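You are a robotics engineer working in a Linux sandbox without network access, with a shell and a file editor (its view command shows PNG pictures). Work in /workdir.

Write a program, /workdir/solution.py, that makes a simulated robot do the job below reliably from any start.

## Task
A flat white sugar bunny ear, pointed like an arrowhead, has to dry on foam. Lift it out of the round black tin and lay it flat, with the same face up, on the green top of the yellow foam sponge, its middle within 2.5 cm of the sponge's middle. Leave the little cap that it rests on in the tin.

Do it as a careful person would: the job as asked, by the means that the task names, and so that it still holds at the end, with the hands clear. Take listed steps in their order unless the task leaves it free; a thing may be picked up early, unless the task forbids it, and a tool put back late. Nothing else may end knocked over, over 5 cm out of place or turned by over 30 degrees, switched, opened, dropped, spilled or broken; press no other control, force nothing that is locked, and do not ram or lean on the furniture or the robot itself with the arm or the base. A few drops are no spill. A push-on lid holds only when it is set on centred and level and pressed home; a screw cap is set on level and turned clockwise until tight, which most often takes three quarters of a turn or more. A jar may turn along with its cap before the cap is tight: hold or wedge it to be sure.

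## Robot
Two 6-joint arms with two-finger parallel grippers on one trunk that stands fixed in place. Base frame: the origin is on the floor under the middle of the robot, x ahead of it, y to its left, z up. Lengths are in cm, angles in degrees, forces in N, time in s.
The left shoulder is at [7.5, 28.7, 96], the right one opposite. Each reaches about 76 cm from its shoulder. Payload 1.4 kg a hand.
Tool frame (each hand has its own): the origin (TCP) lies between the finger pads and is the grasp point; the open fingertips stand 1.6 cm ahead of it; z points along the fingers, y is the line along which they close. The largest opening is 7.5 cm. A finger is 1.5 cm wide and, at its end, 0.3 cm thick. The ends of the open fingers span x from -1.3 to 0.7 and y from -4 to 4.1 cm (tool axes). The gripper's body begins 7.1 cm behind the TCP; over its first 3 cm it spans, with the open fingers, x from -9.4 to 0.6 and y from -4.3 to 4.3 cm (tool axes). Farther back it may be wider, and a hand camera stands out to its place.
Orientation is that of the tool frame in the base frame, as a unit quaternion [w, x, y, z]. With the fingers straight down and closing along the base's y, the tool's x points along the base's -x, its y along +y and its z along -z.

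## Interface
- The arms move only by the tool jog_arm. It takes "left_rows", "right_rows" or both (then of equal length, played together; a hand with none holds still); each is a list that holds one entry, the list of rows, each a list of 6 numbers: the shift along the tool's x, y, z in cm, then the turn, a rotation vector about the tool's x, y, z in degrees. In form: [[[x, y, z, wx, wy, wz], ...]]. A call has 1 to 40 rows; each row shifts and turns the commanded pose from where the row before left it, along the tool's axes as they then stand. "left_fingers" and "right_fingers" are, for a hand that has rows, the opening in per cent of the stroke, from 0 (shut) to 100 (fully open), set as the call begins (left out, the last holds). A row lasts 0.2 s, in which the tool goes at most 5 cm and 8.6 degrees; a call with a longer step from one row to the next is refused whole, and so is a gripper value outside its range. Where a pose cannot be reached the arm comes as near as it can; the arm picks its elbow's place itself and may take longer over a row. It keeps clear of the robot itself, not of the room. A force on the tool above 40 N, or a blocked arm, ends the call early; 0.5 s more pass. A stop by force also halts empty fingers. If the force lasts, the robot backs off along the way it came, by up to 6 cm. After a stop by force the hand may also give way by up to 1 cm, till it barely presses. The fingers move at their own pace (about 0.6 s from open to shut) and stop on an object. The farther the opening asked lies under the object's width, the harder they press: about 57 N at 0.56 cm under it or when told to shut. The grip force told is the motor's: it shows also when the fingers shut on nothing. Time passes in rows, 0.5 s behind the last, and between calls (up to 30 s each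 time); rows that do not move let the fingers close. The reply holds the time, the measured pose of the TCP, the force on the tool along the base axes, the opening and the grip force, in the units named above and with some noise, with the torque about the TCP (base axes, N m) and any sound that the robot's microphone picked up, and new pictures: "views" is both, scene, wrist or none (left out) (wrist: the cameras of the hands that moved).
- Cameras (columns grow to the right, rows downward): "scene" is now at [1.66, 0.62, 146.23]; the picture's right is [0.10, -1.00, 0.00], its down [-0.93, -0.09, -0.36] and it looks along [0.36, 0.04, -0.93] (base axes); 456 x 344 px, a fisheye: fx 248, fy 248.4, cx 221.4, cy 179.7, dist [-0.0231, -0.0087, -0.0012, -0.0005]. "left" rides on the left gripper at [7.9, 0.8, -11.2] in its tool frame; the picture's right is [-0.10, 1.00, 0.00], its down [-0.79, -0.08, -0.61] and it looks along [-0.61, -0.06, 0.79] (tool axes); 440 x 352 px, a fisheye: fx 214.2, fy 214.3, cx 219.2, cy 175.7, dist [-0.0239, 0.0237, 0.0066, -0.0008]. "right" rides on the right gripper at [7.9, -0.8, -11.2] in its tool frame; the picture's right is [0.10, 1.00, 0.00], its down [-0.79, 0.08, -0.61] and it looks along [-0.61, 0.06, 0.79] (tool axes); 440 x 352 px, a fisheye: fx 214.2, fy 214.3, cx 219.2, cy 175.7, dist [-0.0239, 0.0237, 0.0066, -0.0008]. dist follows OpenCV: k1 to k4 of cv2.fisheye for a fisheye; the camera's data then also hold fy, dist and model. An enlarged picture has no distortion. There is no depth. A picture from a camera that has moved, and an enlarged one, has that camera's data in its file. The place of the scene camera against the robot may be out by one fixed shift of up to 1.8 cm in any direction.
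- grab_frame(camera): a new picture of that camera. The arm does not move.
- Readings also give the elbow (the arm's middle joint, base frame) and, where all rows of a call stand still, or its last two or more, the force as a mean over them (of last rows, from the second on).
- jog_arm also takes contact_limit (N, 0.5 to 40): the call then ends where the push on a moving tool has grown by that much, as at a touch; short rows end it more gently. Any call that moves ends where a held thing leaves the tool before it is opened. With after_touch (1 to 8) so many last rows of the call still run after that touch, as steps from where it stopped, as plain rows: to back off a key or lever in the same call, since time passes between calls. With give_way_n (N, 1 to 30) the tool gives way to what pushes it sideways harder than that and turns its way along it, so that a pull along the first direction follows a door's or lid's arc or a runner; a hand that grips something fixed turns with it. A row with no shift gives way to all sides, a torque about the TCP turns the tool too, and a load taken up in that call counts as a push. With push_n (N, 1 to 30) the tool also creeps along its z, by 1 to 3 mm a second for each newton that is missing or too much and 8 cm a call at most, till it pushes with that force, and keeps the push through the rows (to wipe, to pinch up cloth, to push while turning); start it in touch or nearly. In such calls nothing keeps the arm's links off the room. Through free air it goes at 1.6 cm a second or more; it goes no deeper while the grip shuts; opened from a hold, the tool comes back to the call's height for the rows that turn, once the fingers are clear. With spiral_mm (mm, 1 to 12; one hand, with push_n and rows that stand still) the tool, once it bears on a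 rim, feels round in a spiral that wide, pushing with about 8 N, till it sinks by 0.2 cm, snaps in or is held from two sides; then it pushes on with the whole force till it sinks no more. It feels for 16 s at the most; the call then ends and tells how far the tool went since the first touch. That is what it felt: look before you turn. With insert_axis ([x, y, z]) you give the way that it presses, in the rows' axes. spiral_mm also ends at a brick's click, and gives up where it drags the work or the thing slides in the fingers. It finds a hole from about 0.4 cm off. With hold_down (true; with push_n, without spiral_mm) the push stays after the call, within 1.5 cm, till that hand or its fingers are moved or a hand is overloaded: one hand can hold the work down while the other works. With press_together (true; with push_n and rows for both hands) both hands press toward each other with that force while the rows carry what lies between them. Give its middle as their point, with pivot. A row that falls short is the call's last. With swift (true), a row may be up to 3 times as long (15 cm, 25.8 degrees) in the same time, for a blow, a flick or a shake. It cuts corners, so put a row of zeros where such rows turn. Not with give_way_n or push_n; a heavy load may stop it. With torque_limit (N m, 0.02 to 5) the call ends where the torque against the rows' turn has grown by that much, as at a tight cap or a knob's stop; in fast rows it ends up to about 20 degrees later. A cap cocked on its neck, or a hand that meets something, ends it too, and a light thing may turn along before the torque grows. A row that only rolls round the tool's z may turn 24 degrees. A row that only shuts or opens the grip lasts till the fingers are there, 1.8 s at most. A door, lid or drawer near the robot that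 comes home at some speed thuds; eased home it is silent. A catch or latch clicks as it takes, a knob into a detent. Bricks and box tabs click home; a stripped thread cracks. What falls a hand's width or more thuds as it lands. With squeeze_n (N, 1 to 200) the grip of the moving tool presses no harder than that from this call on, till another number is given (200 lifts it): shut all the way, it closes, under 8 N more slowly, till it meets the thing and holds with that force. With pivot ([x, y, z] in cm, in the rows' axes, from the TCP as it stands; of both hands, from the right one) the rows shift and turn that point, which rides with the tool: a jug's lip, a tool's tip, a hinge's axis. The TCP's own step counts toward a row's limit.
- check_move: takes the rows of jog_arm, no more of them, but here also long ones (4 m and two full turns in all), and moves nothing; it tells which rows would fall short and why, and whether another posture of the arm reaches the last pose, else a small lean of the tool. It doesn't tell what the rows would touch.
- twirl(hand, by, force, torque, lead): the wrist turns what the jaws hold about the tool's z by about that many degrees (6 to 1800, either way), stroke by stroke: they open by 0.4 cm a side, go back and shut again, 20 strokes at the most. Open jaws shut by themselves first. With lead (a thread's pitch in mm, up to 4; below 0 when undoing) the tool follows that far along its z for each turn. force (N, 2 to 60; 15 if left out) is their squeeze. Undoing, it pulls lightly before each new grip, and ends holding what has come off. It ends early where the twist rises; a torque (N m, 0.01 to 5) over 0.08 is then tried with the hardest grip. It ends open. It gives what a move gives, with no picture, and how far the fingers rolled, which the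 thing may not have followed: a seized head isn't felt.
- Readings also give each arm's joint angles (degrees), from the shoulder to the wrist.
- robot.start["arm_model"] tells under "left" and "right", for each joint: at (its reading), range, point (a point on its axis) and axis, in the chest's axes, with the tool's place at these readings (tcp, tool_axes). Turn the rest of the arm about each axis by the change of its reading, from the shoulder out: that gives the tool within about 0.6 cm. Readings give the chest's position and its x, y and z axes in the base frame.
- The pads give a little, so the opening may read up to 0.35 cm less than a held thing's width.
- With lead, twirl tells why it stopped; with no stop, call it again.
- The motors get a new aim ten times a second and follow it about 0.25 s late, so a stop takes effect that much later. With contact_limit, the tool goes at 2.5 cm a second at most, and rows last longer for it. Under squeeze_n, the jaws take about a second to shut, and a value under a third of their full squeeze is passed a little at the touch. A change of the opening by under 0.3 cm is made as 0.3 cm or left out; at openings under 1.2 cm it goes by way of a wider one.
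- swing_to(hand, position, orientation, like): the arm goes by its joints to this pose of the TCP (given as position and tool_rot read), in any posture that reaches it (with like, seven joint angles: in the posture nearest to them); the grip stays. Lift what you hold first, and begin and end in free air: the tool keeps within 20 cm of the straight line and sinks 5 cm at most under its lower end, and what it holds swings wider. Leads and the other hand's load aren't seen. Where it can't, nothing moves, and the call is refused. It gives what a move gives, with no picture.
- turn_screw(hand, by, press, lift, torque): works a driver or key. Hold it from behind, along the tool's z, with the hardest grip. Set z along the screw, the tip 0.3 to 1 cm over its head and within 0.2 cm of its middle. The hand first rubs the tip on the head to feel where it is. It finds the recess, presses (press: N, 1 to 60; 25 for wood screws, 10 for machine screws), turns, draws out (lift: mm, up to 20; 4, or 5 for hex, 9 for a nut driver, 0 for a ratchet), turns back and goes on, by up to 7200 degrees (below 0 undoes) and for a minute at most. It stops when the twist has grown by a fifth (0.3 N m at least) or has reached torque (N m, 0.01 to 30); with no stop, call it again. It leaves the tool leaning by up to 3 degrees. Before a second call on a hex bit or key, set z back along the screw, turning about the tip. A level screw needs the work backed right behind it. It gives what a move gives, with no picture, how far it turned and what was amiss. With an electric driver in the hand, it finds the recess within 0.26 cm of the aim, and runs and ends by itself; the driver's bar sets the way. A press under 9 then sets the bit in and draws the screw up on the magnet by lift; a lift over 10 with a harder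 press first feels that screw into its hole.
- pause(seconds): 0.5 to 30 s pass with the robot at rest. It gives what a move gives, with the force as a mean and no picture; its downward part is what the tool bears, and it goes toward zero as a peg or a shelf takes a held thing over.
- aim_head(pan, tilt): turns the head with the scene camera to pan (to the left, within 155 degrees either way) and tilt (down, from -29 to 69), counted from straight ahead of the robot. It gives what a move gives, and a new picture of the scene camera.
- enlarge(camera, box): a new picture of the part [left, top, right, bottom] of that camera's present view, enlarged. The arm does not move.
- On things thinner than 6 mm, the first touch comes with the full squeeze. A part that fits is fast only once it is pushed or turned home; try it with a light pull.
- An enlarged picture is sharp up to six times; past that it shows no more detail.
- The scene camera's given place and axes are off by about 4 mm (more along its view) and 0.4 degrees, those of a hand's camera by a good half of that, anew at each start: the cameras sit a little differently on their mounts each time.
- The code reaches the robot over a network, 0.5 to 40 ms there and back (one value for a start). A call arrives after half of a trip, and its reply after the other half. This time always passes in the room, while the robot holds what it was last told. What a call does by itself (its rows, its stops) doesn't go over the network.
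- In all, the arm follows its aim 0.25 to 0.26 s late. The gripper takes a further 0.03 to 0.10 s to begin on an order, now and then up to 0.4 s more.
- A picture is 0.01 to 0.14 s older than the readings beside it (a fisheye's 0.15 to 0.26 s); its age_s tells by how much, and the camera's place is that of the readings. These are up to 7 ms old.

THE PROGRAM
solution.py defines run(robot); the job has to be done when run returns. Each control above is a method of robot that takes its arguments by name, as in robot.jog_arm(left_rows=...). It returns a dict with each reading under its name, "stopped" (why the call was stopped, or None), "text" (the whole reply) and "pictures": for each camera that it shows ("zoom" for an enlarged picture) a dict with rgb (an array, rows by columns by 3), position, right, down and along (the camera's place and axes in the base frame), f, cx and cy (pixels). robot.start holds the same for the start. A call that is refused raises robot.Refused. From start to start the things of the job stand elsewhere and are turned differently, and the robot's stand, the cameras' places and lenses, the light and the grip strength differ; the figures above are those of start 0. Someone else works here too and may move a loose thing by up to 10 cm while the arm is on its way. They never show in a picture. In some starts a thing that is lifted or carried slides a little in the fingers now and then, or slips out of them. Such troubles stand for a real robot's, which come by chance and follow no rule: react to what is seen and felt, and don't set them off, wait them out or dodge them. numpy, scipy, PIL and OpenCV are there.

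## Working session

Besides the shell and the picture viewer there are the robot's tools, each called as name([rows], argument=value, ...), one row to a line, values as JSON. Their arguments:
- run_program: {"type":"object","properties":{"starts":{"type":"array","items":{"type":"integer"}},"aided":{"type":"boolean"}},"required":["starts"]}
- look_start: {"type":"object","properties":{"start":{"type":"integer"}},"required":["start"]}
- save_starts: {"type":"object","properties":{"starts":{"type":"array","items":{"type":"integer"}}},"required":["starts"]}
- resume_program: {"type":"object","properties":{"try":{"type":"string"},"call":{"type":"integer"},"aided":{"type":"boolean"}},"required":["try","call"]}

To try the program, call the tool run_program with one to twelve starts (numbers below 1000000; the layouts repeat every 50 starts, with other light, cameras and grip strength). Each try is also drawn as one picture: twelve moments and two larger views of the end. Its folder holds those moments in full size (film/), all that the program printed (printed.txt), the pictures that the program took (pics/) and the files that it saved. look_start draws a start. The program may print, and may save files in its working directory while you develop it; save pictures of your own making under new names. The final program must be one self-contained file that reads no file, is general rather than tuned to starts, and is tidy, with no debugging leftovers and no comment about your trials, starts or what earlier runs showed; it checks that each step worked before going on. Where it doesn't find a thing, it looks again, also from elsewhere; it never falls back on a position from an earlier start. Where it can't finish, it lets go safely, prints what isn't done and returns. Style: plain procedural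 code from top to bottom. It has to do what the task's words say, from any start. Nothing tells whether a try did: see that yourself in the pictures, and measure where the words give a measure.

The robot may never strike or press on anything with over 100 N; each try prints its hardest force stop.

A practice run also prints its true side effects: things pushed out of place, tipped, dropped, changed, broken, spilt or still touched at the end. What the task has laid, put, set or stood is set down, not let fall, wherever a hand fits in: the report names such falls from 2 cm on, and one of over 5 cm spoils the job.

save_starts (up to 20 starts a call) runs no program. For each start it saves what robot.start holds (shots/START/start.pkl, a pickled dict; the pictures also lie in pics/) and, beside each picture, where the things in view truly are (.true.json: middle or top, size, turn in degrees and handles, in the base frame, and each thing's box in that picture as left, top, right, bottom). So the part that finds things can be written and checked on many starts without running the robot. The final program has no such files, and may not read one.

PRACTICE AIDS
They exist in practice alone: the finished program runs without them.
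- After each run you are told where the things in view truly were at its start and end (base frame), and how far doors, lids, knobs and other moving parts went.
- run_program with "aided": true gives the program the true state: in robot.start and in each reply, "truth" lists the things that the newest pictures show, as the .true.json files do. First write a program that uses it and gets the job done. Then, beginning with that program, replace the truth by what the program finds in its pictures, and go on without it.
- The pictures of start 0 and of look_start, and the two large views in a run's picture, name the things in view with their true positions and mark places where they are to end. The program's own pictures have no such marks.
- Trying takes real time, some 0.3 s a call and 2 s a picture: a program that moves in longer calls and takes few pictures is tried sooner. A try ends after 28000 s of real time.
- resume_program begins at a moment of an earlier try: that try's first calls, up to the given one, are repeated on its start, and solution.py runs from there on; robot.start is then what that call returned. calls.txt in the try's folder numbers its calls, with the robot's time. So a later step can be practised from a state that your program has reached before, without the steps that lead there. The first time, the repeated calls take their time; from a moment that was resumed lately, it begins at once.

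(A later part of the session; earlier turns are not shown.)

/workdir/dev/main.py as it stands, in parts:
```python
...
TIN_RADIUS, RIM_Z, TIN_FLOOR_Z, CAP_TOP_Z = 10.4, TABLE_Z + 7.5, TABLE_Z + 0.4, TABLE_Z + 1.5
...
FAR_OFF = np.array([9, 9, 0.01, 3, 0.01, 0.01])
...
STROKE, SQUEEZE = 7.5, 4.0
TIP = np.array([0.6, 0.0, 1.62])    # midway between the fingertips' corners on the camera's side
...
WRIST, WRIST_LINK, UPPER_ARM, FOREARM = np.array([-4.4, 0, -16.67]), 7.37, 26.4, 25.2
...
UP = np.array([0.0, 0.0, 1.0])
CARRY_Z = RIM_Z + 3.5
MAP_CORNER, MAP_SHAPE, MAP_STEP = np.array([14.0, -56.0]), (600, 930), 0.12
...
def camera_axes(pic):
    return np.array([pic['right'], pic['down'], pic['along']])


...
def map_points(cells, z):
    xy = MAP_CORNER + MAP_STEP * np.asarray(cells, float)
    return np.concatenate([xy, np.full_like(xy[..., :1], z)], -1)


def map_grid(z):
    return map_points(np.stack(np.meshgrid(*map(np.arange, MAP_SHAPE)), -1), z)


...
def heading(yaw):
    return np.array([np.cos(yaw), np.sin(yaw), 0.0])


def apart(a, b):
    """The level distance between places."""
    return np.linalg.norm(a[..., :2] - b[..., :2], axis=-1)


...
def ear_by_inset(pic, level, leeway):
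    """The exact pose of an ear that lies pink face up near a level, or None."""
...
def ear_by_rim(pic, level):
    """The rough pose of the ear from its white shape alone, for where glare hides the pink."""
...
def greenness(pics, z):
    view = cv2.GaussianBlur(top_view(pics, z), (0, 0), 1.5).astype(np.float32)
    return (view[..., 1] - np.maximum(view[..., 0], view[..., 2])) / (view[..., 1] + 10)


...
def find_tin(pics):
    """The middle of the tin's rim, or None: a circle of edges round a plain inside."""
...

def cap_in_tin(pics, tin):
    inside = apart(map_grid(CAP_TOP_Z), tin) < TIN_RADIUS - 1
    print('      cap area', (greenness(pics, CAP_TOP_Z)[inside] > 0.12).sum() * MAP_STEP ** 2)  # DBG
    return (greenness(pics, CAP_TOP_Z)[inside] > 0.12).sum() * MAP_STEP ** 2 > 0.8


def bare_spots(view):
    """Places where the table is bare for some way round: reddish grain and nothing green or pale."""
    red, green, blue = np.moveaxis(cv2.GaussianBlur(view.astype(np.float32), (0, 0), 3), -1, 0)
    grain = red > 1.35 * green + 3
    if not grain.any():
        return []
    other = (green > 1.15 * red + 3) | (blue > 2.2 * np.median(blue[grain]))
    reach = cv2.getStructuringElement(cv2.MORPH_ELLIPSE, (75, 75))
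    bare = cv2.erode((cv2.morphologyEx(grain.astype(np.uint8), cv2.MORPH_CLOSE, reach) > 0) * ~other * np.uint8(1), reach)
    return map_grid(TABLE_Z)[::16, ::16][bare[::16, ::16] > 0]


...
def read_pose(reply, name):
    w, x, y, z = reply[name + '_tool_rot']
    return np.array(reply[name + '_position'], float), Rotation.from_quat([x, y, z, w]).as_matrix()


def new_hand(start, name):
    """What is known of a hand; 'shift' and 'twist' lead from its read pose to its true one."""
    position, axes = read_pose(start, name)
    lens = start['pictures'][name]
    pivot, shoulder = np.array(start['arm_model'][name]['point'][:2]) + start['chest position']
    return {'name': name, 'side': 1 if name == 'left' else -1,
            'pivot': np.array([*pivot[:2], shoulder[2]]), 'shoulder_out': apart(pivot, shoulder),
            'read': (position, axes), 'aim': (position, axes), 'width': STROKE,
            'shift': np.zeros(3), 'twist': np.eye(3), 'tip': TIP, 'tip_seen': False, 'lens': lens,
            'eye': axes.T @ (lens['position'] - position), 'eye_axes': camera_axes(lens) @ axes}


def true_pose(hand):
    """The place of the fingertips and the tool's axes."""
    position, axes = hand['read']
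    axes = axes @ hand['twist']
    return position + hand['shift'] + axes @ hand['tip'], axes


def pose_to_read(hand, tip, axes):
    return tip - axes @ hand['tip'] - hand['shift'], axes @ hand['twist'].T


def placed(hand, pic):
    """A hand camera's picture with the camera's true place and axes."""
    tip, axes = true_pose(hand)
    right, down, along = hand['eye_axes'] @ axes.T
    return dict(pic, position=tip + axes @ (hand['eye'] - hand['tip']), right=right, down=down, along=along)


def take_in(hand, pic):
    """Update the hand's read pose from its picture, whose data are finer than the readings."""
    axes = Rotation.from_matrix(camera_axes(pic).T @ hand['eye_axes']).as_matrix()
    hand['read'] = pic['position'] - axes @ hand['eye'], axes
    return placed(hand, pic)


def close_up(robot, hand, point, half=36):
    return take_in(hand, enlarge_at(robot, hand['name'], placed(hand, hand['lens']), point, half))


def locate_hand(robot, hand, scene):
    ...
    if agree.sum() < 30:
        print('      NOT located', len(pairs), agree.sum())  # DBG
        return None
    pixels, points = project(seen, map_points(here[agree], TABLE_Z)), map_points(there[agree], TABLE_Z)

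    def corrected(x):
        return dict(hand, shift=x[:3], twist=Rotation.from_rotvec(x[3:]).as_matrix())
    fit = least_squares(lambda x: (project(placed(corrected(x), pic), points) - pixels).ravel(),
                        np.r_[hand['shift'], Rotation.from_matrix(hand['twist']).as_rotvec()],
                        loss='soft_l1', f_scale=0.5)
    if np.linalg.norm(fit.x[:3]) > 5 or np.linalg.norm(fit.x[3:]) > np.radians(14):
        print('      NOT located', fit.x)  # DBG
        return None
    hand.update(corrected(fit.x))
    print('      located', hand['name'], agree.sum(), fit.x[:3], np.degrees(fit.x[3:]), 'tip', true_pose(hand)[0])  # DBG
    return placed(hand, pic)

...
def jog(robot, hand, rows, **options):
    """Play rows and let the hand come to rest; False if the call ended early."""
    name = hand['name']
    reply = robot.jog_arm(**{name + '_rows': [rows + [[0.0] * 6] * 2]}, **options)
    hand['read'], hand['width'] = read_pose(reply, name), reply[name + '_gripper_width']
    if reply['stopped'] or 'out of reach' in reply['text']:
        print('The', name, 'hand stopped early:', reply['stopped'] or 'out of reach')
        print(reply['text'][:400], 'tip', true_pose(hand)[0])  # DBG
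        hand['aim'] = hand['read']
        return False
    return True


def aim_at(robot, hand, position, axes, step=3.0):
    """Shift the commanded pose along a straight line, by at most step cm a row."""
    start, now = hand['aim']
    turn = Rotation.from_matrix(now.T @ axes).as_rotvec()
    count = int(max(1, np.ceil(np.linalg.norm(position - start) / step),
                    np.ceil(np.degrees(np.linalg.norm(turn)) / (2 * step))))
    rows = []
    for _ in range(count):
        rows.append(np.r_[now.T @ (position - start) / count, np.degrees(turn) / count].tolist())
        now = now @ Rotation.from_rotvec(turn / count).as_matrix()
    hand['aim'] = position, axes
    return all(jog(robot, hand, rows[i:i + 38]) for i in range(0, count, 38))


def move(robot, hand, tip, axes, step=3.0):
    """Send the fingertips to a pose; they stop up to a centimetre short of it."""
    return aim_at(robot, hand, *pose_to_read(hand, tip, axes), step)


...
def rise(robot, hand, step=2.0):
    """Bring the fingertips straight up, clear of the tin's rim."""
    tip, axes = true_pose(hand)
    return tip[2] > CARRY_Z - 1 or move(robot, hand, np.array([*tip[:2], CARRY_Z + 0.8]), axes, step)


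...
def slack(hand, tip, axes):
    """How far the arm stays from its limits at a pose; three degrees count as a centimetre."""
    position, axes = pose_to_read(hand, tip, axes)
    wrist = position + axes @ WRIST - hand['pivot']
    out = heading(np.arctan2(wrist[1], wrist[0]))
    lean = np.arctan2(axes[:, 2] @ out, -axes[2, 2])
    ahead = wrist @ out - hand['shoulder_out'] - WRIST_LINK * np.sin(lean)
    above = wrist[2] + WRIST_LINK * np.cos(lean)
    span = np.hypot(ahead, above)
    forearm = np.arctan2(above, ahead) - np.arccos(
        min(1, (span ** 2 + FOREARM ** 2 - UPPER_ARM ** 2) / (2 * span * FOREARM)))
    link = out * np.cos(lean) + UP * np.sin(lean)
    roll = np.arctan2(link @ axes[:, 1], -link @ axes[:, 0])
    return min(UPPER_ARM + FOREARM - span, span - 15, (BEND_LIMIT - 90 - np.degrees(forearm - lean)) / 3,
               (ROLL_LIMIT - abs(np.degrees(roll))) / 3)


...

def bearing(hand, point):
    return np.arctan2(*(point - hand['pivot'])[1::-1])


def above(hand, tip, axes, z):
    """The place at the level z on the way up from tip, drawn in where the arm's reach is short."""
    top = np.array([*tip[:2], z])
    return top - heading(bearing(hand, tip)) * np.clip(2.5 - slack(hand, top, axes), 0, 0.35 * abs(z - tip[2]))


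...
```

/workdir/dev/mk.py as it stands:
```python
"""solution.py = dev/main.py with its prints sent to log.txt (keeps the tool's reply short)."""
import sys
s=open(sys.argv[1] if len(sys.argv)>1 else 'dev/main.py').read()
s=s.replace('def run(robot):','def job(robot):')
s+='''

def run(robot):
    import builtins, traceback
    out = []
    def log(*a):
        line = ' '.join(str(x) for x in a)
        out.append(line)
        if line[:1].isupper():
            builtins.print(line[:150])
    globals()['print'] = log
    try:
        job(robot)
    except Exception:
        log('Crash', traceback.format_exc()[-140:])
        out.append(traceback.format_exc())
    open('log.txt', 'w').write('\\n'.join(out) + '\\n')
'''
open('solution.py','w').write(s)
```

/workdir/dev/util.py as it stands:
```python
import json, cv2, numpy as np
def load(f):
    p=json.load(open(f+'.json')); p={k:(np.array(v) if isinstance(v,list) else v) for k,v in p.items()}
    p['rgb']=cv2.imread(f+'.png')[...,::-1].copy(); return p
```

```bash
cd /workdir; for s in 0 1 26 7; do echo == $s; cut -c1-200 runs/013_start$s/log.txt; done
```

```text
== 0
      tin score 0.58 0.21
   scene tin [ 49.76 -15.92  83.5 ] sponge [47.64 17.61 79.2 ] ear [ 50.28 -15.79  77.5    6.28  -0.     0.  ] True
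      located left 120 [-1.   -0.71  0.1 ] [ 2.85  1.1  -2.16] tip [ 25.6   44.79 100.08]
      located right 92 [-1.35 -1.15  0.56] [ 0.05  0.13 -3.61] tip [ 25.71 -47.22 100.62]
   plan [47.64 17.61 79.2 ] [ inf 4.58]
      tips right 0 68 [ 0.58 -0.03  1.77]
      located right 37 [-0.61 -1.02  0.42] [ 0.56  1.1  -3.51] tip [ 51.05 -15.94  89.27]
   approach 89.0 [ 50.2  -15.91  77.78   6.29   0.    -0.  ]
   grasp right 3.93 [90.  22.5]
      located right 44 [-0.57 -0.96  0.35] [ 0.34  1.12 -3.56] tip [ 49.99 -16.28  87.08]
   approach 88.0 [ 50.26 -15.9   77.76   6.28   0.     0.  ]
      NOT located 59 29
   approach 83.5 [ 50.23 -16.02  77.75   6.28   0.     0.  ]
      NOT located 41 18
   approach 80.5 [ 50.25 -16.06  77.73   6.28   0.     0.  ]
      see [ 50.23 -16.04  77.72   6.27   0.     0.01] w 4.8 tip-ear [ 0.06 -0.36  0.92] roll -0.2
      see [ 50.23 -16.05  77.74   6.27   0.01   0.01] w 4.8 tip-ear [ 0.02 -0.38 -0.06] roll 0.1
      see [ 50.23 -16.02  77.74   6.26   0.01   0.01] w 4.8 tip-ear [-0.03 -0.55 -0.63] roll 0.0
      see [ 50.15 -16.09  77.75   6.25   0.     0.01] w 3.4 tip-ear [-0.02 -0.55 -0.88] roll 0.2
   lifted 3.4
   risen 3.37 [ 49.74 -16.68  86.06]
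   lay 2.54 [47.64 17.61 79.2 ] [48.83 38.  ]
      located right 297 [-0.99 -0.76  0.02] [ 0.9   0.43 -3.86] tip [45.33 15.87 87.19]
      sponge [47.35 17.26 79.2 ] w 3.35
      located right 261 [-1.16 -0.61 -0.05] [ 0.86  0.5  -4.03] tip [46.41 17.04 82.03]
      sponge [47.36 17.38 79.2 ] w 3.35
      down [0.18 0.06 1.03] 3.35
      down [0.11 0.06 0.1 ] 3.35
      see [47.89 17.9  79.36  5.64  0.04  0.02] w 4.94 tip-ear [-0.28 -0.44 -0.03] roll 0.1
The right hand stopped early: out of reach
t: 49.4
left_position: [26.89, 45.68, 101.76]
left_tool_rot: [0.129, -0.003, 0.992, 0.001]
left_contact_force: [-0.9, 0.0, 0.0]
left_torque: [0.0, 0.01, 0.02]
left_gripper_width: 7.5
left_grip_force: 0.1
left_joint angles: [-36.8, -5.1, 0.0, 100.0, 73.1, 81.4, -35.5]
left_elbow: [5.72, 29.81, 122.32]
right_position: [48.19, 17.51, 89.18]
right_tool_rot: [0.302, -0.361, 0.868, 0.157]
right_contact_ tip [47.5  17.38 87.4 ]
      tin score 0.59 0.21
   scene tin [ 49.64 -15.92  83.5 ] sponge [47.48 17.68 79.2 ] ear [47.86 17.83 79.2   5.74 -0.   -0.  ] True
      cap area 8.136
The ear lies on the sponge. 0.40373947927198856 True
== 1
      tin score 0.6 0.21
   scene tin [ 46.88 -13.64  83.5 ] sponge [48.96 20.15 79.2 ] ear [ 47.19 -13.47  77.5    6.37  -0.     0.  ] True
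      located left 518 [0.88 0.18 0.42] [ 2.5   2.54 -3.03] tip [ 27.35  46.09 100.49]
      located right 451 [ 0.1  -0.57  0.6 ] [ 4.5  -4.89 -4.31] tip [ 27.35 -46.79 100.57]
   plan [48.96 20.15 79.2 ] [ inf 6.56]
      tips right 0 68 [ 0.5  -0.33  1.63]
      located right 134 [0.97 1.54 0.45] [ 6.62  0.05 -5.22] tip [ 48.06 -12.1   89.11]
   approach 89.0 [ 47.19 -13.45  77.59   6.29   0.     0.  ]
   grasp right 3.85 [90.  22.5]
      located right 79 [1.04 1.55 0.36] [ 6.26  0.16 -6.06] tip [ 47.16 -13.94  87.39]
   approach 88.0 [ 47.22 -13.43  77.63   6.28   0.     0.  ]
      located right 32 [1.02 1.54 0.44] [ 6.32 -0.05 -6.1 ] tip [ 47.46 -13.82  84.31]
   approach 83.5 None
      rim [ 47.16 -13.28  77.63   6.29   0.     0.  ] 0.025
      NOT located 41 15
   approach 80.5 [ 47.18 -13.38  77.62   6.27   0.01   0.01]
      see [ 47.15 -13.39  77.68   6.27   0.01   0.  ] w 4.8 tip-ear [ 0.05 -0.37  0.99] roll -0.1
      see [ 47.18 -13.42  77.65   6.27   0.01   0.01] w 4.8 tip-ear [-0.14 -0.46 -0.  ] roll 0.0
      see [ 47.17 -13.42  77.63   6.27   0.01   0.01] w 4.8 tip-ear [ 0.01 -0.43 -0.68] roll -0.0
      see [ 47.17 -13.38  77.6    6.26   0.01   0.01] w 3.4 tip-ear [-0.01 -0.48 -0.75] roll 0.2
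   lifted 3.4
   risen 3.4 [ 46.73 -13.96  86.2 ]
   lay 2.6 [48.96 20.15 79.2 ] [37.41 38.  ]
      located right 454 [0.01 2.65 1.28] [ 0.53 -6.48 -3.82] tip [46.11 19.4  88.46]
      sponge [48.88 20.06 79.2 ] w 3.35
The right hand stopped early: out of reach
t: 42.8
left_position: [26.75, 46.04, 101.77]
left_tool_rot: [0.127, 0.0, 0.992, 0.002]
left_contact_force: [0.1, -1.2, -0.2]
left_torque: [-0.03, 0.07, 0.06]
left_gripper_width: 7.5
left_grip_force: 0.1
left_joint angles: [-37.5, -4.8, 0.0, 99.7, 73.3, 81.3, -36.6]
left_elbow: [5.8, 29.88, 122.31]
right_position: [46.67, 16.02, 82.04]
right_tool_rot: [0.244, -0.278, 0.923, 0.108]
right_contact_fo tip [47.33 18.78 81.71]
      NOT located [ 1.31  4.6   4.44 -0.01 -0.2  -0.05]
      sponge None w 3.35
The right hand stopped early: out of reach
t: 44.3
left_position: [26.74, 46.04, 101.78]
left_tool_rot: [0.128, 0.0, 0.992, 0.002]
left_contact_force: [0.6, -1.0, 0.9]
left_torque: [0.0, 0.02, 0.05]
left_gripper_width: 7.5
left_grip_force: 0.1
left_joint angles: [-37.5, -4.8, 0.0, 99.7, 73.3, 81.3, -36.6]
left_elbow: [5.8, 29.88, 122.31]
right_position: [47.54, 17.03, 84.14]
right_tool_rot: [0.273, -0.275, 0.913, 0.126]
right_contact_force tip [48.27 19.88 83.85]
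      down [-0.47 -0.12  4.65] 3.35
The right hand stopped early: out of reach
t: 45.6
left_position: [26.74, 46.04, 101.78]
left_tool_rot: [0.128, 0.0, 0.992, 0.002]
left_contact_force: [-0.2, -0.2, 0.3]
left_torque: [0.02, 0.03, 0.03]
left_gripper_width: 7.5
left_grip_force: 0.1
left_joint angles: [-37.5, -4.8, 0.0, 99.7, 73.3, 81.3, -36.6]
left_elbow: [5.8, 29.88, 122.31]
right_position: [46.65, 16.01, 79.7]
right_tool_rot: [0.24, -0.28, 0.924, 0.101]
right_contact_force: tip [47.3  18.75 79.37]
      down [-1.44 -1.25  0.17] 3.35
The right hand stopped early: out of reach
t: 47.0
left_position: [26.75, 46.04, 101.78]
left_tool_rot: [0.128, 0.0, 0.992, 0.002]
left_contact_force: [0.0, 0.1, -0.7]
left_torque: [0.02, 0.01, 0.03]
left_gripper_width: 7.5
left_grip_force: 0.1
left_joint angles: [-37.5, -4.8, 0.0, 99.7, 73.3, 81.3, -36.6]
left_elbow: [5.8, 29.88, 122.31]
right_position: [47.67, 16.98, 82.48]
right_tool_rot: [0.272, -0.277, 0.914, 0.116]
right_contact_forc tip [48.41 19.8  82.19]
      down [-0.34 -0.2   2.99] 3.27
The right hand stopped early: out of reach
t: 48.1
left_position: [26.75, 46.04, 101.78]
left_tool_rot: [0.128, 0.0, 0.992, 0.002]
left_contact_force: [0.0, -0.8, -0.1]
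left_torque: [0.0, 0.04, 0.04]
left_gripper_width: 7.5
left_grip_force: 0.1
left_joint angles: [-37.5, -4.8, 0.0, 99.7, 73.3, 81.3, -36.6]
left_elbow: [5.8, 29.88, 122.31]
right_position: [46.56, 15.7, 77.78]
right_tool_rot: [0.234, -0.282, 0.926, 0.093]
right_contact_force tip [47.2  18.4  77.44]
      down [-1.55 -1.59 -1.76] 3.27
      see None w 4.88
The right hand stopped early: out of reach
t: 50.9
left_position: [26.75, 46.04, 101.78]
left_tool_rot: [0.128, 0.0, 0.992, 0.002]
left_contact_force: [-0.7, 0.4, 0.8]
left_torque: [0.03, 0.04, 0.07]
left_gripper_width: 7.5
left_grip_force: 0.1
left_joint angles: [-37.5, -4.8, 0.0, 99.7, 73.3, 81.3, -36.6]
left_elbow: [5.8, 29.88, 122.31]
right_position: [47.19, 16.35, 82.3]
right_tool_rot: [0.258, -0.279, 0.919, 0.108]
right_contact_force tip [47.89 19.13 81.99]
The right hand stopped early: out of reach
t: 51.6
left_position: [26.75, 46.04, 101.78]
left_tool_rot: [0.128, 0.0, 0.992, 0.002]
left_contact_force: [0.2, 0.5, 0.0]
left_torque: [0.01, 0.07, 0.03]
left_gripper_width: 7.5
left_grip_force: 0.1
left_joint angles: [-37.5, -4.8, 0.0, 99.7, 73.3, 81.3, -36.6]
left_elbow: [5.8, 29.88, 122.31]
right_position: [47.09, 16.22, 83.64]
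right_tool_rot: [0.26, -0.279, 0.918, 0.108]
right_contact_force: tip [47.8  19.   83.33]
The right hand stopped early: out of reach
t: 52.6
left_position: [26.75, 46.04, 101.78]
left_tool_rot: [0.128, 0.0, 0.992, 0.002]
left_contact_force: [0.1, -0.2, 0.0]
left_torque: [0.0, 0.03, 0.04]
left_gripper_width: 7.5
left_grip_force: 0.0
left_joint angles: [-37.5, -4.8, 0.0, 99.7, 73.3, 81.3, -36.6]
left_elbow: [5.8, 29.88, 122.31]
right_position: [47.49, 16.52, 86.47]
right_tool_rot: [0.278, -0.276, 0.912, 0.12]
right_contact_force: tip [48.25 19.35 86.19]
      tin score 0.6 0.21
      rim [49.4  20.09 77.5   5.63  0.    0.  ] 0.047
   scene tin [ 46.88 -13.52  83.5 ] sponge [48.86 20.18 79.2 ] ear [48.3  19.6  79.2   5.63  0.    0.  ] False
      cap area 6.9984
The ear lies on the sponge. 0.808059401961768 True
== 26
      tin score 0.54 0.19
   scene tin [55.88 -8.96 83.5 ] sponge [60.55  9.58 79.2 ] ear [56.11 -8.92 77.5   6.29 -0.    0.  ] True
      located left 91 [0.07 0.54 0.13] [-1.63 -0.99 -0.26] tip [ 26.77  46.49 100.  ]
      located right 95 [ 0.09 -1.26  0.35] [ 2.39 -5.61 -0.54] tip [ 27.49 -47.45 100.33]
   plan [60.55  9.58 79.2 ] [  inf 16.49]
      tips right 0 68 [ 0.58 -0.02  1.53]
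      located right 67 [0.2  0.88 1.03] [ 3.83 -5.29 -1.25] tip [52.38 -8.65 90.63]
   approach 89.0 [56.28 -8.75 77.27  6.28 -0.    0.  ]
   grasp right 12.5 [270.   12.5]
      located right 78 [-0.32  0.57  0.3 ] [-4.79  2.47  1.16] tip [52.37 -9.9  87.61]
   approach 88.0 [56.28 -9.05 77.23  6.28  0.    0.  ]
The right hand stopped early: out of reach
t: 25.4
left_position: [26.89, 45.96, 101.64]
left_tool_rot: [0.128, -0.001, 0.992, 0.001]
left_contact_force: [-1.2, -2.0, -1.6]
left_torque: [0.02, 0.02, 0.04]
left_gripper_width: 7.5
left_grip_force: 0.0
left_joint angles: [-37.3, -4.7, 0.0, 99.9, 73.0, 81.3, -36.2]
left_elbow: [5.92, 29.9, 122.31]
right_position: [52.58, -10.92, 86.51]
right_tool_rot: [0.056, 0.705, 0.704, -0.07]
right_contact tip [52.34 -9.98 85.21]
The right hand stopped early: out of reach
t: 27.9
left_position: [26.89, 45.97, 101.65]
left_tool_rot: [0.128, -0.001, 0.992, 0.001]
left_contact_force: [-1.1, -0.8, -1.5]
left_torque: [0.05, 0.05, 0.07]
left_gripper_width: 7.5
left_grip_force: 0.1
left_joint angles: [-37.3, -4.7, 0.0, 99.8, 73.0, 81.3, -36.2]
left_elbow: [5.92, 29.9, 122.31]
right_position: [53.2, -10.81, 88.46]
right_tool_rot: [0.07, 0.707, 0.702, -0.045]
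right_contact_ tip [53.05 -9.85 87.18]
      tin score 0.54 0.21
   scene tin [55.88 -8.96 83.5 ] sponge [60.56  9.52 79.2 ] ear [56.1  -9.   77.5   6.31 -0.    0.  ] True
Not done.
== 7
      tin score 0.51 0.2
   scene tin [ 51.2  -14.12  83.5 ] sponge [59.83 19.26 79.2 ] ear [ 51.47 -14.07  77.5    6.3   -0.     0.  ] True
      located left 180 [ 1.31 -1.81 -0.48] [ 3.82  1.44 -0.78] tip [27.9  43.89 99.41]
      located right 97 [ 0.04 -1.25  0.44] [-1.07 -1.04 -0.59] tip [ 27.06 -47.28 100.41]
   plan [59.83 19.26 79.2 ] [inf inf]
   plan [42.8  1.6 76. ] [ inf 2.48]
      tips right 0 68 [0.45 0.06 1.72]
      located right 73 [ 0.75 -1.57  0.25] [-0.02 -0.41 -0.67] tip [ 52.05 -14.77  89.32]
   approach 89.0 [ 51.46 -14.08  77.61   6.28   0.     0.  ]
   grasp right 2.38 [90. 20.]
      located right 60 [ 0.75 -1.55  0.2 ] [-0.04 -0.26 -0.68] tip [ 51.36 -14.77  87.52]
   approach 88.0 [ 51.48 -14.1   77.63   6.28   0.     0.  ]
      located right 46 [ 0.79 -1.59  0.26] [-0.09 -0.47 -0.67] tip [ 51.69 -14.69  84.1 ]
   approach 83.5 [ 51.52 -14.14  77.69   6.28   0.     0.01]
      located right 40 [ 0.68 -1.93  0.47] [ 0.05 -2.83 -0.54] tip [ 51.67 -14.88  81.5 ]
   approach 80.5 [ 51.45 -14.24  77.94   6.28  -0.     0.05]
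      see [ 51.44 -14.33  77.92   6.26   0.01   0.04] w 4.79 tip-ear [ 0.03 -0.34  0.93] roll -0.1
      see [ 51.42 -14.31  77.89   6.27   0.     0.05] w 4.79 tip-ear [-0.21 -0.52 -0.18] roll 0.7
      see [ 51.42 -14.35  77.88   6.27   0.01   0.05] w 4.79 tip-ear [ 0.2  -0.36 -0.54] roll -0.3
      see [ 51.54 -14.36  77.83   6.27   0.01   0.05] w 3.38 tip-ear [-0.01 -0.35 -0.76] roll -0.3
   lifted 3.38
   risen 3.38 [ 51.3  -14.85  85.97]
   lay 1.21 [42.8  1.6 76. ] [28.65 23.  ]
      located right 285 [ 0.42 -1.47 -0.08] [-0.34  0.33 -1.21] tip [42.33  1.93 86.69]
      sponge None w 3.38
      located right 182 [ 0.35 -1.53 -0.06] [-0.25  0.24 -1.15] tip [42.59  1.7  79.21]
      sponge None w 3.38
      down [0.05 0.13 0.86] 3.38
      down [-0.05  0.02  0.14] 3.38
      down [-0.05  0.02  0.13] 3.38
      down [-0.05  0.01  0.1 ] 3.38
      see [42.45  1.59 76.08  5.23  0.    0.  ] w 5.02 tip-ear [ 0.04 -0.25  0.14] roll -0.2
      tin score 0.51 0.22
   scene tin [ 51.32 -14.12  83.5 ] sponge [59.83 19.33 79.2 ] ear [42.52  1.48 76.    5.23 -0.   -0.  ] True
Not done.
```

```bash
cd /workdir; cat runs/013_start1/calls.txt | sed -n 28,45p | cut -c1-400; python - <<'E'
import pickle
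s=pickle.load(open('shots/0/start.pkl','rb'))
for k,v in s['arm_model']['right'].items(): print(k,v)
E
```

```text
28 28.5 s jog_arm
29 28.5 s enlarge
30 29.9 s jog_arm
31 29.9 s enlarge
32 32.5 s jog_arm
33 32.5 s enlarge
34 34.5 s jog_arm
35 36.5 s jog_arm
36 40.8 s jog_arm
37 40.8 s grab_frame
38 42.8 s jog_arm
39 42.8 s grab_frame
40 44.3 s jog_arm
41 45.6 s jog_arm
42 47.0 s jog_arm
43 48.1 s jog_arm
44 48.1 s enlarge
45 49.9 s jog_arm
at [-31.48, 5.21, 0.0, 89.31, 84.98, 90.67, -31.26]
range [[-148.0, 173.0], [-88.0, 118.0], [0.0, 0.0], [2.0, 175.0], [-88.0, 88.0], [2.0, 178.0], [-118.0, 118.0]]
point [[6.0, -30.0, -4.09], [7.71, -31.04, 0.0], [7.71, -31.04, 0.0], [9.75, -32.3, 26.29], [30.98, -45.3, 30.34], [34.41, -47.4, 22.97], [31.04, -45.38, 19.41]]
axis [[0.0, 0.0, 1.0], [0.5223, 0.8528, 0.0], [0.0, 0.0, 0.0], [0.5223, 0.8528, 0.0], [0.5223, 0.8528, 0.0], [-0.8528, 0.5222, -0.0087], [0.0013, -0.0144, -0.9999]]
slides [False, False, False, False, False, False, False]
tcp [26.66, -45.56, 6.3]
tool_axes [[-1.0, 0.0039, -0.0014], [0.0039, 0.9999, -0.0144], [0.0013, -0.0144, -0.9999]]
```

```bash
cd /workdir; python - <<'E'
s=open('dev/main.py').read()
s=s.replace("""        print(reply['text'][:400], 'tip', true_pose(hand)[0])  # DBG
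""","""        print('      ', [l for l in reply['text'].split('\\n') if not l.startswith(('left_', 'right_', 'chest', 'head'))], reply[name + '_joint angles'], 'tip', true_pose(hand)[0], 'slack', slack(hand, *true_pose(hand)), slack(hand, *true_pose(dict(hand, read=hand['aim']))))  # DBG
""")
open('dev/main.py','w').write(s)
E
python dev/mk.py
```

```text
(no output)
```

run_program(starts=[1,4,26], aided=true)

```text
start 1: the program ran to its end; ended at 49 s after 42 calls; force stops 0; side effects: ear was dropped, not set down; picture: runs/014_start1/film.png
truly, at the start (base frame, cm): sugar bunny ear middle [46.0, -14.2, 77.7], turned 0.0 degrees; sponge middle [47.8, 19.2, 77.6]; cake tin middle [46.0, -14.2, 79.7], turned -90.0 degrees; lid middle [46.0, -14.2, 76.9], turned -90.0 degrees; tub lid middle [66.5, 9.3, 76.4], turned -90.0 degrees; ramekin middle [62.5, -11.7, 78.3], turned -90.0 degrees
truly, at the end (base frame, cm): sugar bunny ear middle [48.3, 13.3, 76.2], turned -68.0 degrees; sponge middle [47.8, 19.2, 77.6]
truly, parts that move: golden syrup bottle flip lid turns from 0 (shut) to 150 (open) degrees: -0 at the start, -0 to -0 on the way, -0 at the end
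The right hand stopped early: stopped in row 16 (right hand): the held thing left the tool; the commanded pose is now the measured one
Not done.

start 4: the program ran to its end; ended at 59 s after 56 calls; force stops 0; side effects: none; picture: runs/014_start4/film.png
truly, at the start (base frame, cm): sugar bunny ear middle [56.0, -16.9, 77.7], turned 0.0 degrees; sponge middle [58.5, 0.0, 77.6]; cake tin middle [56.0, -16.9, 79.7], turned -90.0 degrees
truly, at the end (base frame, cm): sugar bunny ear middle [58.6, 0.0, 79.4], turned -51.0 degrees; sponge middle [58.5, 0.0, 77.6]
truly, parts that move: golden syrup bottle flip lid turns from 0 (shut) to 150 (open) degrees: -0 at the start, -0 to -0 on the way, -0 at the end
The right hand stopped early: out of reach
The ear lies on the sponge. 0.34631226014725724 True

start 26: the program ran to its end; ended at 42 s after 40 calls; force stops 0; side effects: none; picture: runs/014_start26/film.png
truly, at the start (base frame, cm): sugar bunny ear middle [56.0, -8.8, 77.7], turned 0.0 degrees; sponge middle [60.7, 9.9, 77.6]; cake tin middle [56.0, -8.8, 79.7], turned -90.0 degrees
truly, at the end (base frame, cm): sugar bunny ear middle [56.0, -8.8, 77.7], turned 0.0 degrees; sponge middle [60.7, 9.9, 77.6]
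truly, parts that move: golden syrup bottle flip lid turns from 0 (shut) to 150 (open) degrees: -0 at the start, -0 to -0 on the way, -0 at the end
The fingers did not close on the ear alone.
Not done.
```

```bash
cd /workdir; for s in 1 4 26; do echo == $s; grep -A1 'stopped early' runs/014_start$s/log.txt | grep -v 'stopped early' | cut -c1-600 | head -8; done
```

```text
== 1
       ['t: 41.6', "right joints allow a turn about the tool's z of: [110.0, -130.0]", 'stopped in row 16 (right hand): the held thing left the tool; the commanded pose is now the measured one'] [45.3, 49.8, 0.0, 60.2, 32.9, 85.4, 7.4] tip [47.25 14.38 87.35] slack 4.15274254619635 2.411958154820617
== 4
       ['t: 53.9', "right hand out of reach, approached as far as the arm can: row 4 (row 4: the arm can't take that pose from this posture; short by 1.9 cm and 0.0 degrees)", "right joints allow a turn about the tool's z of: [20.0, -20.0]"] [28.6, 73.4, 0.0, 17.2, 60.0, 87.9, 1.2] tip [58.24 -1.96 84.57] slack -0.010664998322084784 -1.3866467565269787
== 26
```

```bash
cd /workdir; cut -c1-200 runs/014_start26/log.txt; tail -12 runs/014_start1/log.txt | cut -c1-200
```

```text
      tin score 0.54 0.19
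   scene tin [55.88 -8.96 83.5 ] sponge [60.55  9.58 79.2 ] ear [56.09 -8.92 77.5   6.29 -0.    0.  ] True
      located left 87 [-0.    0.53  0.11] [-1.66 -1.13 -0.27] tip [26.7  46.48 99.98]
      located right 87 [ 0.12 -1.19  0.44] [ 2.52 -5.48 -0.53] tip [ 27.52 -47.38 100.42]
   plan [60.55  9.58 79.2 ] [  inf 15.99]
      tips right 0 68 [ 0.58 -0.02  1.53]
      located right 60 [0.41 1.02 1.36] [ 4.17 -5.7  -1.47] tip [52.37 -8.68 90.71]
   approach 89.0 [57.12 -8.48 78.52  6.3   0.    0.  ]
   grasp right 8.35 [ 0. 25.]
      located right 296 [-0.44  0.76  0.47] [-2.64 -4.82  0.48] tip [54.14 -8.98 87.47]
   approach 88.0 [56.32 -8.87 77.33  6.28  0.    0.  ]
      located right 241 [-0.35  0.65  0.42] [-2.71 -4.6   1.41] tip [54.62 -9.25 84.18]
   approach 83.5 [56.33 -8.87 77.34  6.28  0.    0.  ]
      located right 140 [-0.37  0.57  0.43] [-2.63 -4.65  1.47] tip [55.3  -8.95 81.08]
   approach 80.5 [56.31 -8.89 77.38  6.28  0.   -0.  ]
      see [56.28 -8.87 77.47  6.28  0.    0.  ] w 3.5 tip-ear [-0.87 -0.06  1.01] roll -0.2
      see [56.2  -8.89 77.43  6.28  0.01  0.  ] w 3.5 tip-ear [-0.62  0.12  0.24] roll 0.1
      see [56.18 -8.88 77.4   6.28  0.01  0.  ] w 3.5 tip-ear [-0.83  0.05 -0.52] roll 0.1
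      see [64.99 -8.42 73.11  4.13  0.15 -0.01] w 2.69 tip-ear [-9.75 -0.49  3.32] roll -0.1
The fingers did not close on the ear alone.
      tin score 0.54 0.21
   scene tin [55.88 -8.96 83.5 ] sponge [60.56  9.55 79.2 ] ear [56.1  -8.99 77.5   6.32 -0.    0.  ] True
Not done.
      see [ 47.16 -13.39  77.64   6.26   0.01   0.  ] w 4.8 tip-ear [ 0.02 -0.45 -0.04] roll 0.2
      see [ 47.15 -13.36  77.59   6.27   0.01   0.  ] w 4.8 tip-ear [-0.03 -0.47 -0.67] roll -0.1
      see [ 47.02 -13.32  77.56   6.26   0.01   0.  ] w 3.4 tip-ear [-0.02 -0.52 -0.86] roll 0.0
   lifted 3.4
   risen 3.33 [ 46.71 -13.97  86.18]
   lay 2.6 [48.99 20.22 79.2 ] [37.43 38.  ]
The right hand stopped early: stopped in row 16 (right hand): the held thing left the tool; the commanded pose is now the measured one
       ['t: 41.6', "right joints allow a turn about the tool's z of: [110.0, -130.0]", 'stopped in row 16 (right hand): the held thing left the tool; the commanded pose is now the measured one'] [45.3
      tin score 0.59 0.21
      rim [48.55 13.93 77.5   5.15  0.    0.  ] 0.051
   scene tin [ 46.88 -13.52  83.5 ] sponge [48.96 20.26 79.2 ] ear [49.51 14.25 76.    5.15  0.    0.  ] False
Not done.
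```

```bash
cd /workdir; python - <<'E'
s=open('dev/main.py').read()
a=s.index('def new_hand('); b=s.index('def placed(')
s=s[:a]+'''def new_hand(start, name):
    """What is known of a hand; 'shift' and 'twist' at its wrist lead from its read pose to its true one."""
    position, axes = read_pose(start, name)
    lens = start['pictures'][name]
    pivot, shoulder = np.array(start['arm_model'][name]['point'][:2]) + start['chest position']
    return {'name': name, 'side': 1 if name == 'left' else -1,
            'pivot': np.array([*pivot[:2], shoulder[2]]), 'shoulder_out': apart(pivot, shoulder),
            'read': (position, axes), 'aim': (position, axes), 'width': STROKE,
            'shift': np.zeros(3), 'twist': np.zeros(3), 'tip': TIP, 'tip_seen': False, 'lens': lens,
            'eye': axes.T @ (lens['position'] - position), 'eye_axes': camera_axes(lens) @ axes}


def bearing(hand, point):
    return np.arctan2(*(point - hand['pivot'])[1::-1])


def wrist_roll(hand, wrist, axes):
    across = heading(bearing(hand, wrist) + np.pi / 2) @ axes
    return np.arctan2(across[0], across[1])


def twist_at(hand, wrist, axes):
    """The twist as a turn in tool axes; it arises before the last joint, so it does not roll with the tool."""
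    return turn_by(hand['twist'] @ turn_by([0, 0, wrist_roll(hand, wrist, axes)]))


def true_pose(hand):
    """The place of the fingertips and the tool's axes."""
    position, axes = hand['read']
    wrist = position + axes @ WRIST + hand['shift']
    axes = axes @ twist_at(hand, wrist, axes)
    return wrist + axes @ (hand['tip'] - WRIST), axes


def pose_to_read(hand, tip, axes):
    wrist = tip + axes @ (WRIST - hand['tip'])
    rough = axes @ twist_at(hand, wrist, axes).T
    axes = axes @ twist_at(hand, wrist, rough).T
    return wrist - hand['shift'] - axes @ WRIST, axes


'''+s[b:]
s=s.replace('''def apart(a, b):''','''def turn_by(vector):
    return cv2.Rodrigues(np.array(vector, float))[0]


def apart(a, b):''')
s=s.replace("return dict(hand, shift=x[:3], twist=Rotation.from_rotvec(x[3:]).as_matrix())","return dict(hand, shift=x[:3], twist=x[3:])")
s=s.replace("np.r_[hand['shift'], Rotation.from_matrix(hand['twist']).as_rotvec()],","np.r_[hand['shift'], hand['twist']],")
s=s.replace("""    link = out * np.cos(lean) + UP * np.sin(lean)
    roll = np.arctan2(link @ axes[:, 1], -link @ axes[:, 0])
""","""    roll = wrist_roll(hand, wrist + hand['pivot'], axes)
""")
s=s.replace('''def bearing(hand, point):
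    return np.arctan2(*(point - hand['pivot'])[1::-1])


def above(''','def above(')
s=s.replace("now = now @ Rotation.from_rotvec(turn / count).as_matrix()","now = now @ turn_by(turn / count)")
s=s.replace("move(robot, hand, np.array([*tip[:2], CARRY_Z + 0.8]), axes, step)","move(robot, hand, above(hand, tip, axes, CARRY_Z + 0.8), axes, step)")
# cap
a=s.index('def cap_in_tin('); b=s.index('def bare_spots(')
s=s[:a]+'''def find_cap(pics, tin):
    """The middle of the green cap's top in the tin, or None."""
    level = CAP_TOP_Z - 0.3
    green = (greenness(pics, level) > 0.12) & (apart(map_grid(level), tin) < TIN_RADIUS - 0.3)
    patch = cv2.dilate(green.astype(np.uint8), np.ones((19, 19)))
    count, labels = cv2.connectedComponents(patch)
    if count < 2:
        return None
    cells = np.argwhere(green & (labels == np.bincount(labels[green]).argmax()))[:, ::-1]
    centre, radius = cv2.minEnclosingCircle(cells.astype(np.float32))
    print('      cap area', round(len(cells) * MAP_STEP ** 2, 1), 'r', round(radius * MAP_STEP, 2), map_points(centre, CAP_TOP_Z))  # DBG
    return map_points(centre, CAP_TOP_Z) if len(cells) * MAP_STEP ** 2 > 0.8 else None


'''+s[b:]
open('dev/main.py','w').write(s)
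E
cat dev/t_scene.py; ls runs/013_start0/pics | head -8; ls runs/009_start4/pics | head -8
```

```text
import sys, pickle, time, glob; sys.path.insert(0,'dev')
from main import *
from util import load
L=pickle.load(open('dev/layouts.pkl','rb'))
out=[]
for s in (1,2,4,5,6,7,8,9,10,11,12,22):
    pics=[load(f[:-4]) for f in sorted(glob.glob(f'runs/009_start{s}/pics/*zoom.png'))[:3]]
    t=time.time()
    tin=find_tin(pics); sp=find_sponge(pics)
    print(s,'tin',tin-L[s][0],'sp',sp-L[s][1], cap_in_tin(pics,tin))
    for p in pics:
        ear_by_rim(p,CAP_TOP_Z); e=ear_by_inset(p,CAP_TOP_Z,FAR_OFF)
        if e is not None: print('      pink',e)
    v=top_view(pics,TABLE_Z)
    for b in bare_spots(v): cv2.circle(v,tuple(int(c) for c in (b[:2]-MAP_CORNER)/MAP_STEP),4,(255,255,0),-1)
    out.append(cv2.resize(v.transpose(1,0,2)[::-1,::-1].copy(),None,fx=.5,fy=.5,interpolation=cv2.INTER_AREA))
    for f in sorted(glob.glob(f'runs/009_start{s}/pics/*zoom.png'))[-4:-2]:
        p=load(f[:-4]); print('   hand', ear_by_inset(p,CAP_TOP_Z,LYING), ear_by_rim(p,CAP_TOP_Z) is not None)
    print('   t',time.time()-t)
cv2.imwrite('dev/a.png',np.vstack([np.hstack(out[i:i+4]) for i in (0,4,8)])[...,::-1])
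000_left.json
000_left.png
000_right.json
000_right.png
000_scene.json
000_scene.png
003_scene.json
003_scene.png
000_left.json
000_left.png
000_right.json
000_right.png
000_scene.json
000_scene.png
004_scene.json
004_scene.png
```

```bash
cd /workdir; cat > dev/t_cap.py <<'E'
import sys, pickle, time, glob; sys.path.insert(0,'dev')
from main import *
from util import load
for d in sorted(glob.glob('runs/009_*')+glob.glob('runs/012_*')+glob.glob('runs/013_*')):
    pics=[load(f[:-4]) for f in sorted(glob.glob(d+'/pics/*zoom.png'))[:3]]
    tin=find_tin(pics)
    cap=find_cap(pics,tin)
    ear=None
    for p in pics:
        e=ear_by_inset(p,CAP_TOP_Z,FAR_OFF)
        if e is None: e=ear_by_rim(p,CAP_TOP_Z)
        if e is not None: ear=e
    print('RES',d,None if cap is None or ear is None else cap-ear[:3])
E
python dev/t_cap.py | grep -v 'tin score' | grep -v ' rim ' | paste - - | cut -c1-150
```

```text
      cap area 0.4 r 0.73 [ 46.64 -12.32  77.5 ]	RES runs/009_start1 None
      cap area 0.6 r 0.97 [ 49.58 -10.4   77.5 ]	RES runs/009_start10 None
      cap area 0.4 r 0.8 [41.3  -6.62 77.5 ]	RES runs/009_start11 None
      cap area 0.6 r 0.89 [ 48.56 -11.06  77.5 ]	RES runs/009_start12 None
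RES runs/009_start2 None	      cap area 1.0 r 1.08 [ 49.7  -12.32  77.5 ]
RES runs/009_start22 [-0.6   0.83  0.  ]	      cap area 0.8 r 0.95 [ 55.46 -17.66  77.5 ]
RES runs/009_start4 [-0.7   1.06  0.  ]	      cap area 0.5 r 0.84 [ 55.34 -10.94  77.5 ]
RES runs/009_start5 None	      cap area 0.8 r 1.01 [ 55.52 -13.22  77.5 ]
RES runs/009_start6 None	      cap area 1.5 r 1.33 [ 50.9  -13.22  77.5 ]
RES runs/009_start7 [-0.61  0.81  0.  ]	      cap area 0.3 r 0.68 [51.02 -1.1  77.5 ]
RES runs/009_start8 None	RES runs/009_start9 None
      cap area 1.5 r 1.29 [ 49.64 -14.96  77.5 ]	RES runs/012_start0 [-0.55  0.8   0.  ]
      cap area 0.4 r 0.66 [ 46.7  -12.26  77.5 ]	RES runs/012_start1 None
      cap area 0.7 r 1.03 [ 49.52 -10.4   77.5 ]	RES runs/012_start10 None
      cap area 0.4 r 0.8 [41.3  -6.62 77.5 ]	RES runs/012_start11 None
      cap area 0.6 r 0.95 [ 48.62 -11.06  77.5 ]	RES runs/012_start12 None
      cap area 1.1 r 1.2 [ 51.26 -11.12  77.5 ]	RES runs/012_start13 [-0.64  0.81  0.  ]
RES runs/012_start2 None	      cap area 1.3 r 1.24 [ 51.86 -17.12  77.5 ]
RES runs/012_start3 [-0.64  0.78  0.  ]	      cap area 1.5 r 1.33 [ 50.9  -13.22  77.5 ]
RES runs/012_start7 [-0.61  0.81  0.  ]	RES runs/012_start9 None
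      cap area 1.5 r 1.21 [ 49.7  -15.02  77.5 ]	RES runs/013_start0 [-0.52  0.76  0.  ]
      cap area 0.4 r 0.73 [ 46.64 -12.32  77.5 ]	RES runs/013_start1 None
      cap area 0.7 r 0.95 [55.22 -8.18 77.5 ]	RES runs/013_start26 None
      cap area 0.8 r 1.03 [ 55.4  -17.72  77.5 ]	RES runs/013_start4 [-0.75  1.    0.  ]
      cap area 1.5 r 1.35 [ 51.02 -13.4   77.5 ]	RES runs/013_start7 [-0.5   0.63  0.  ]
      cap area 0.2 r 0.57 [51.08 -1.1  77.5 ]	RES runs/013_start8 None
```

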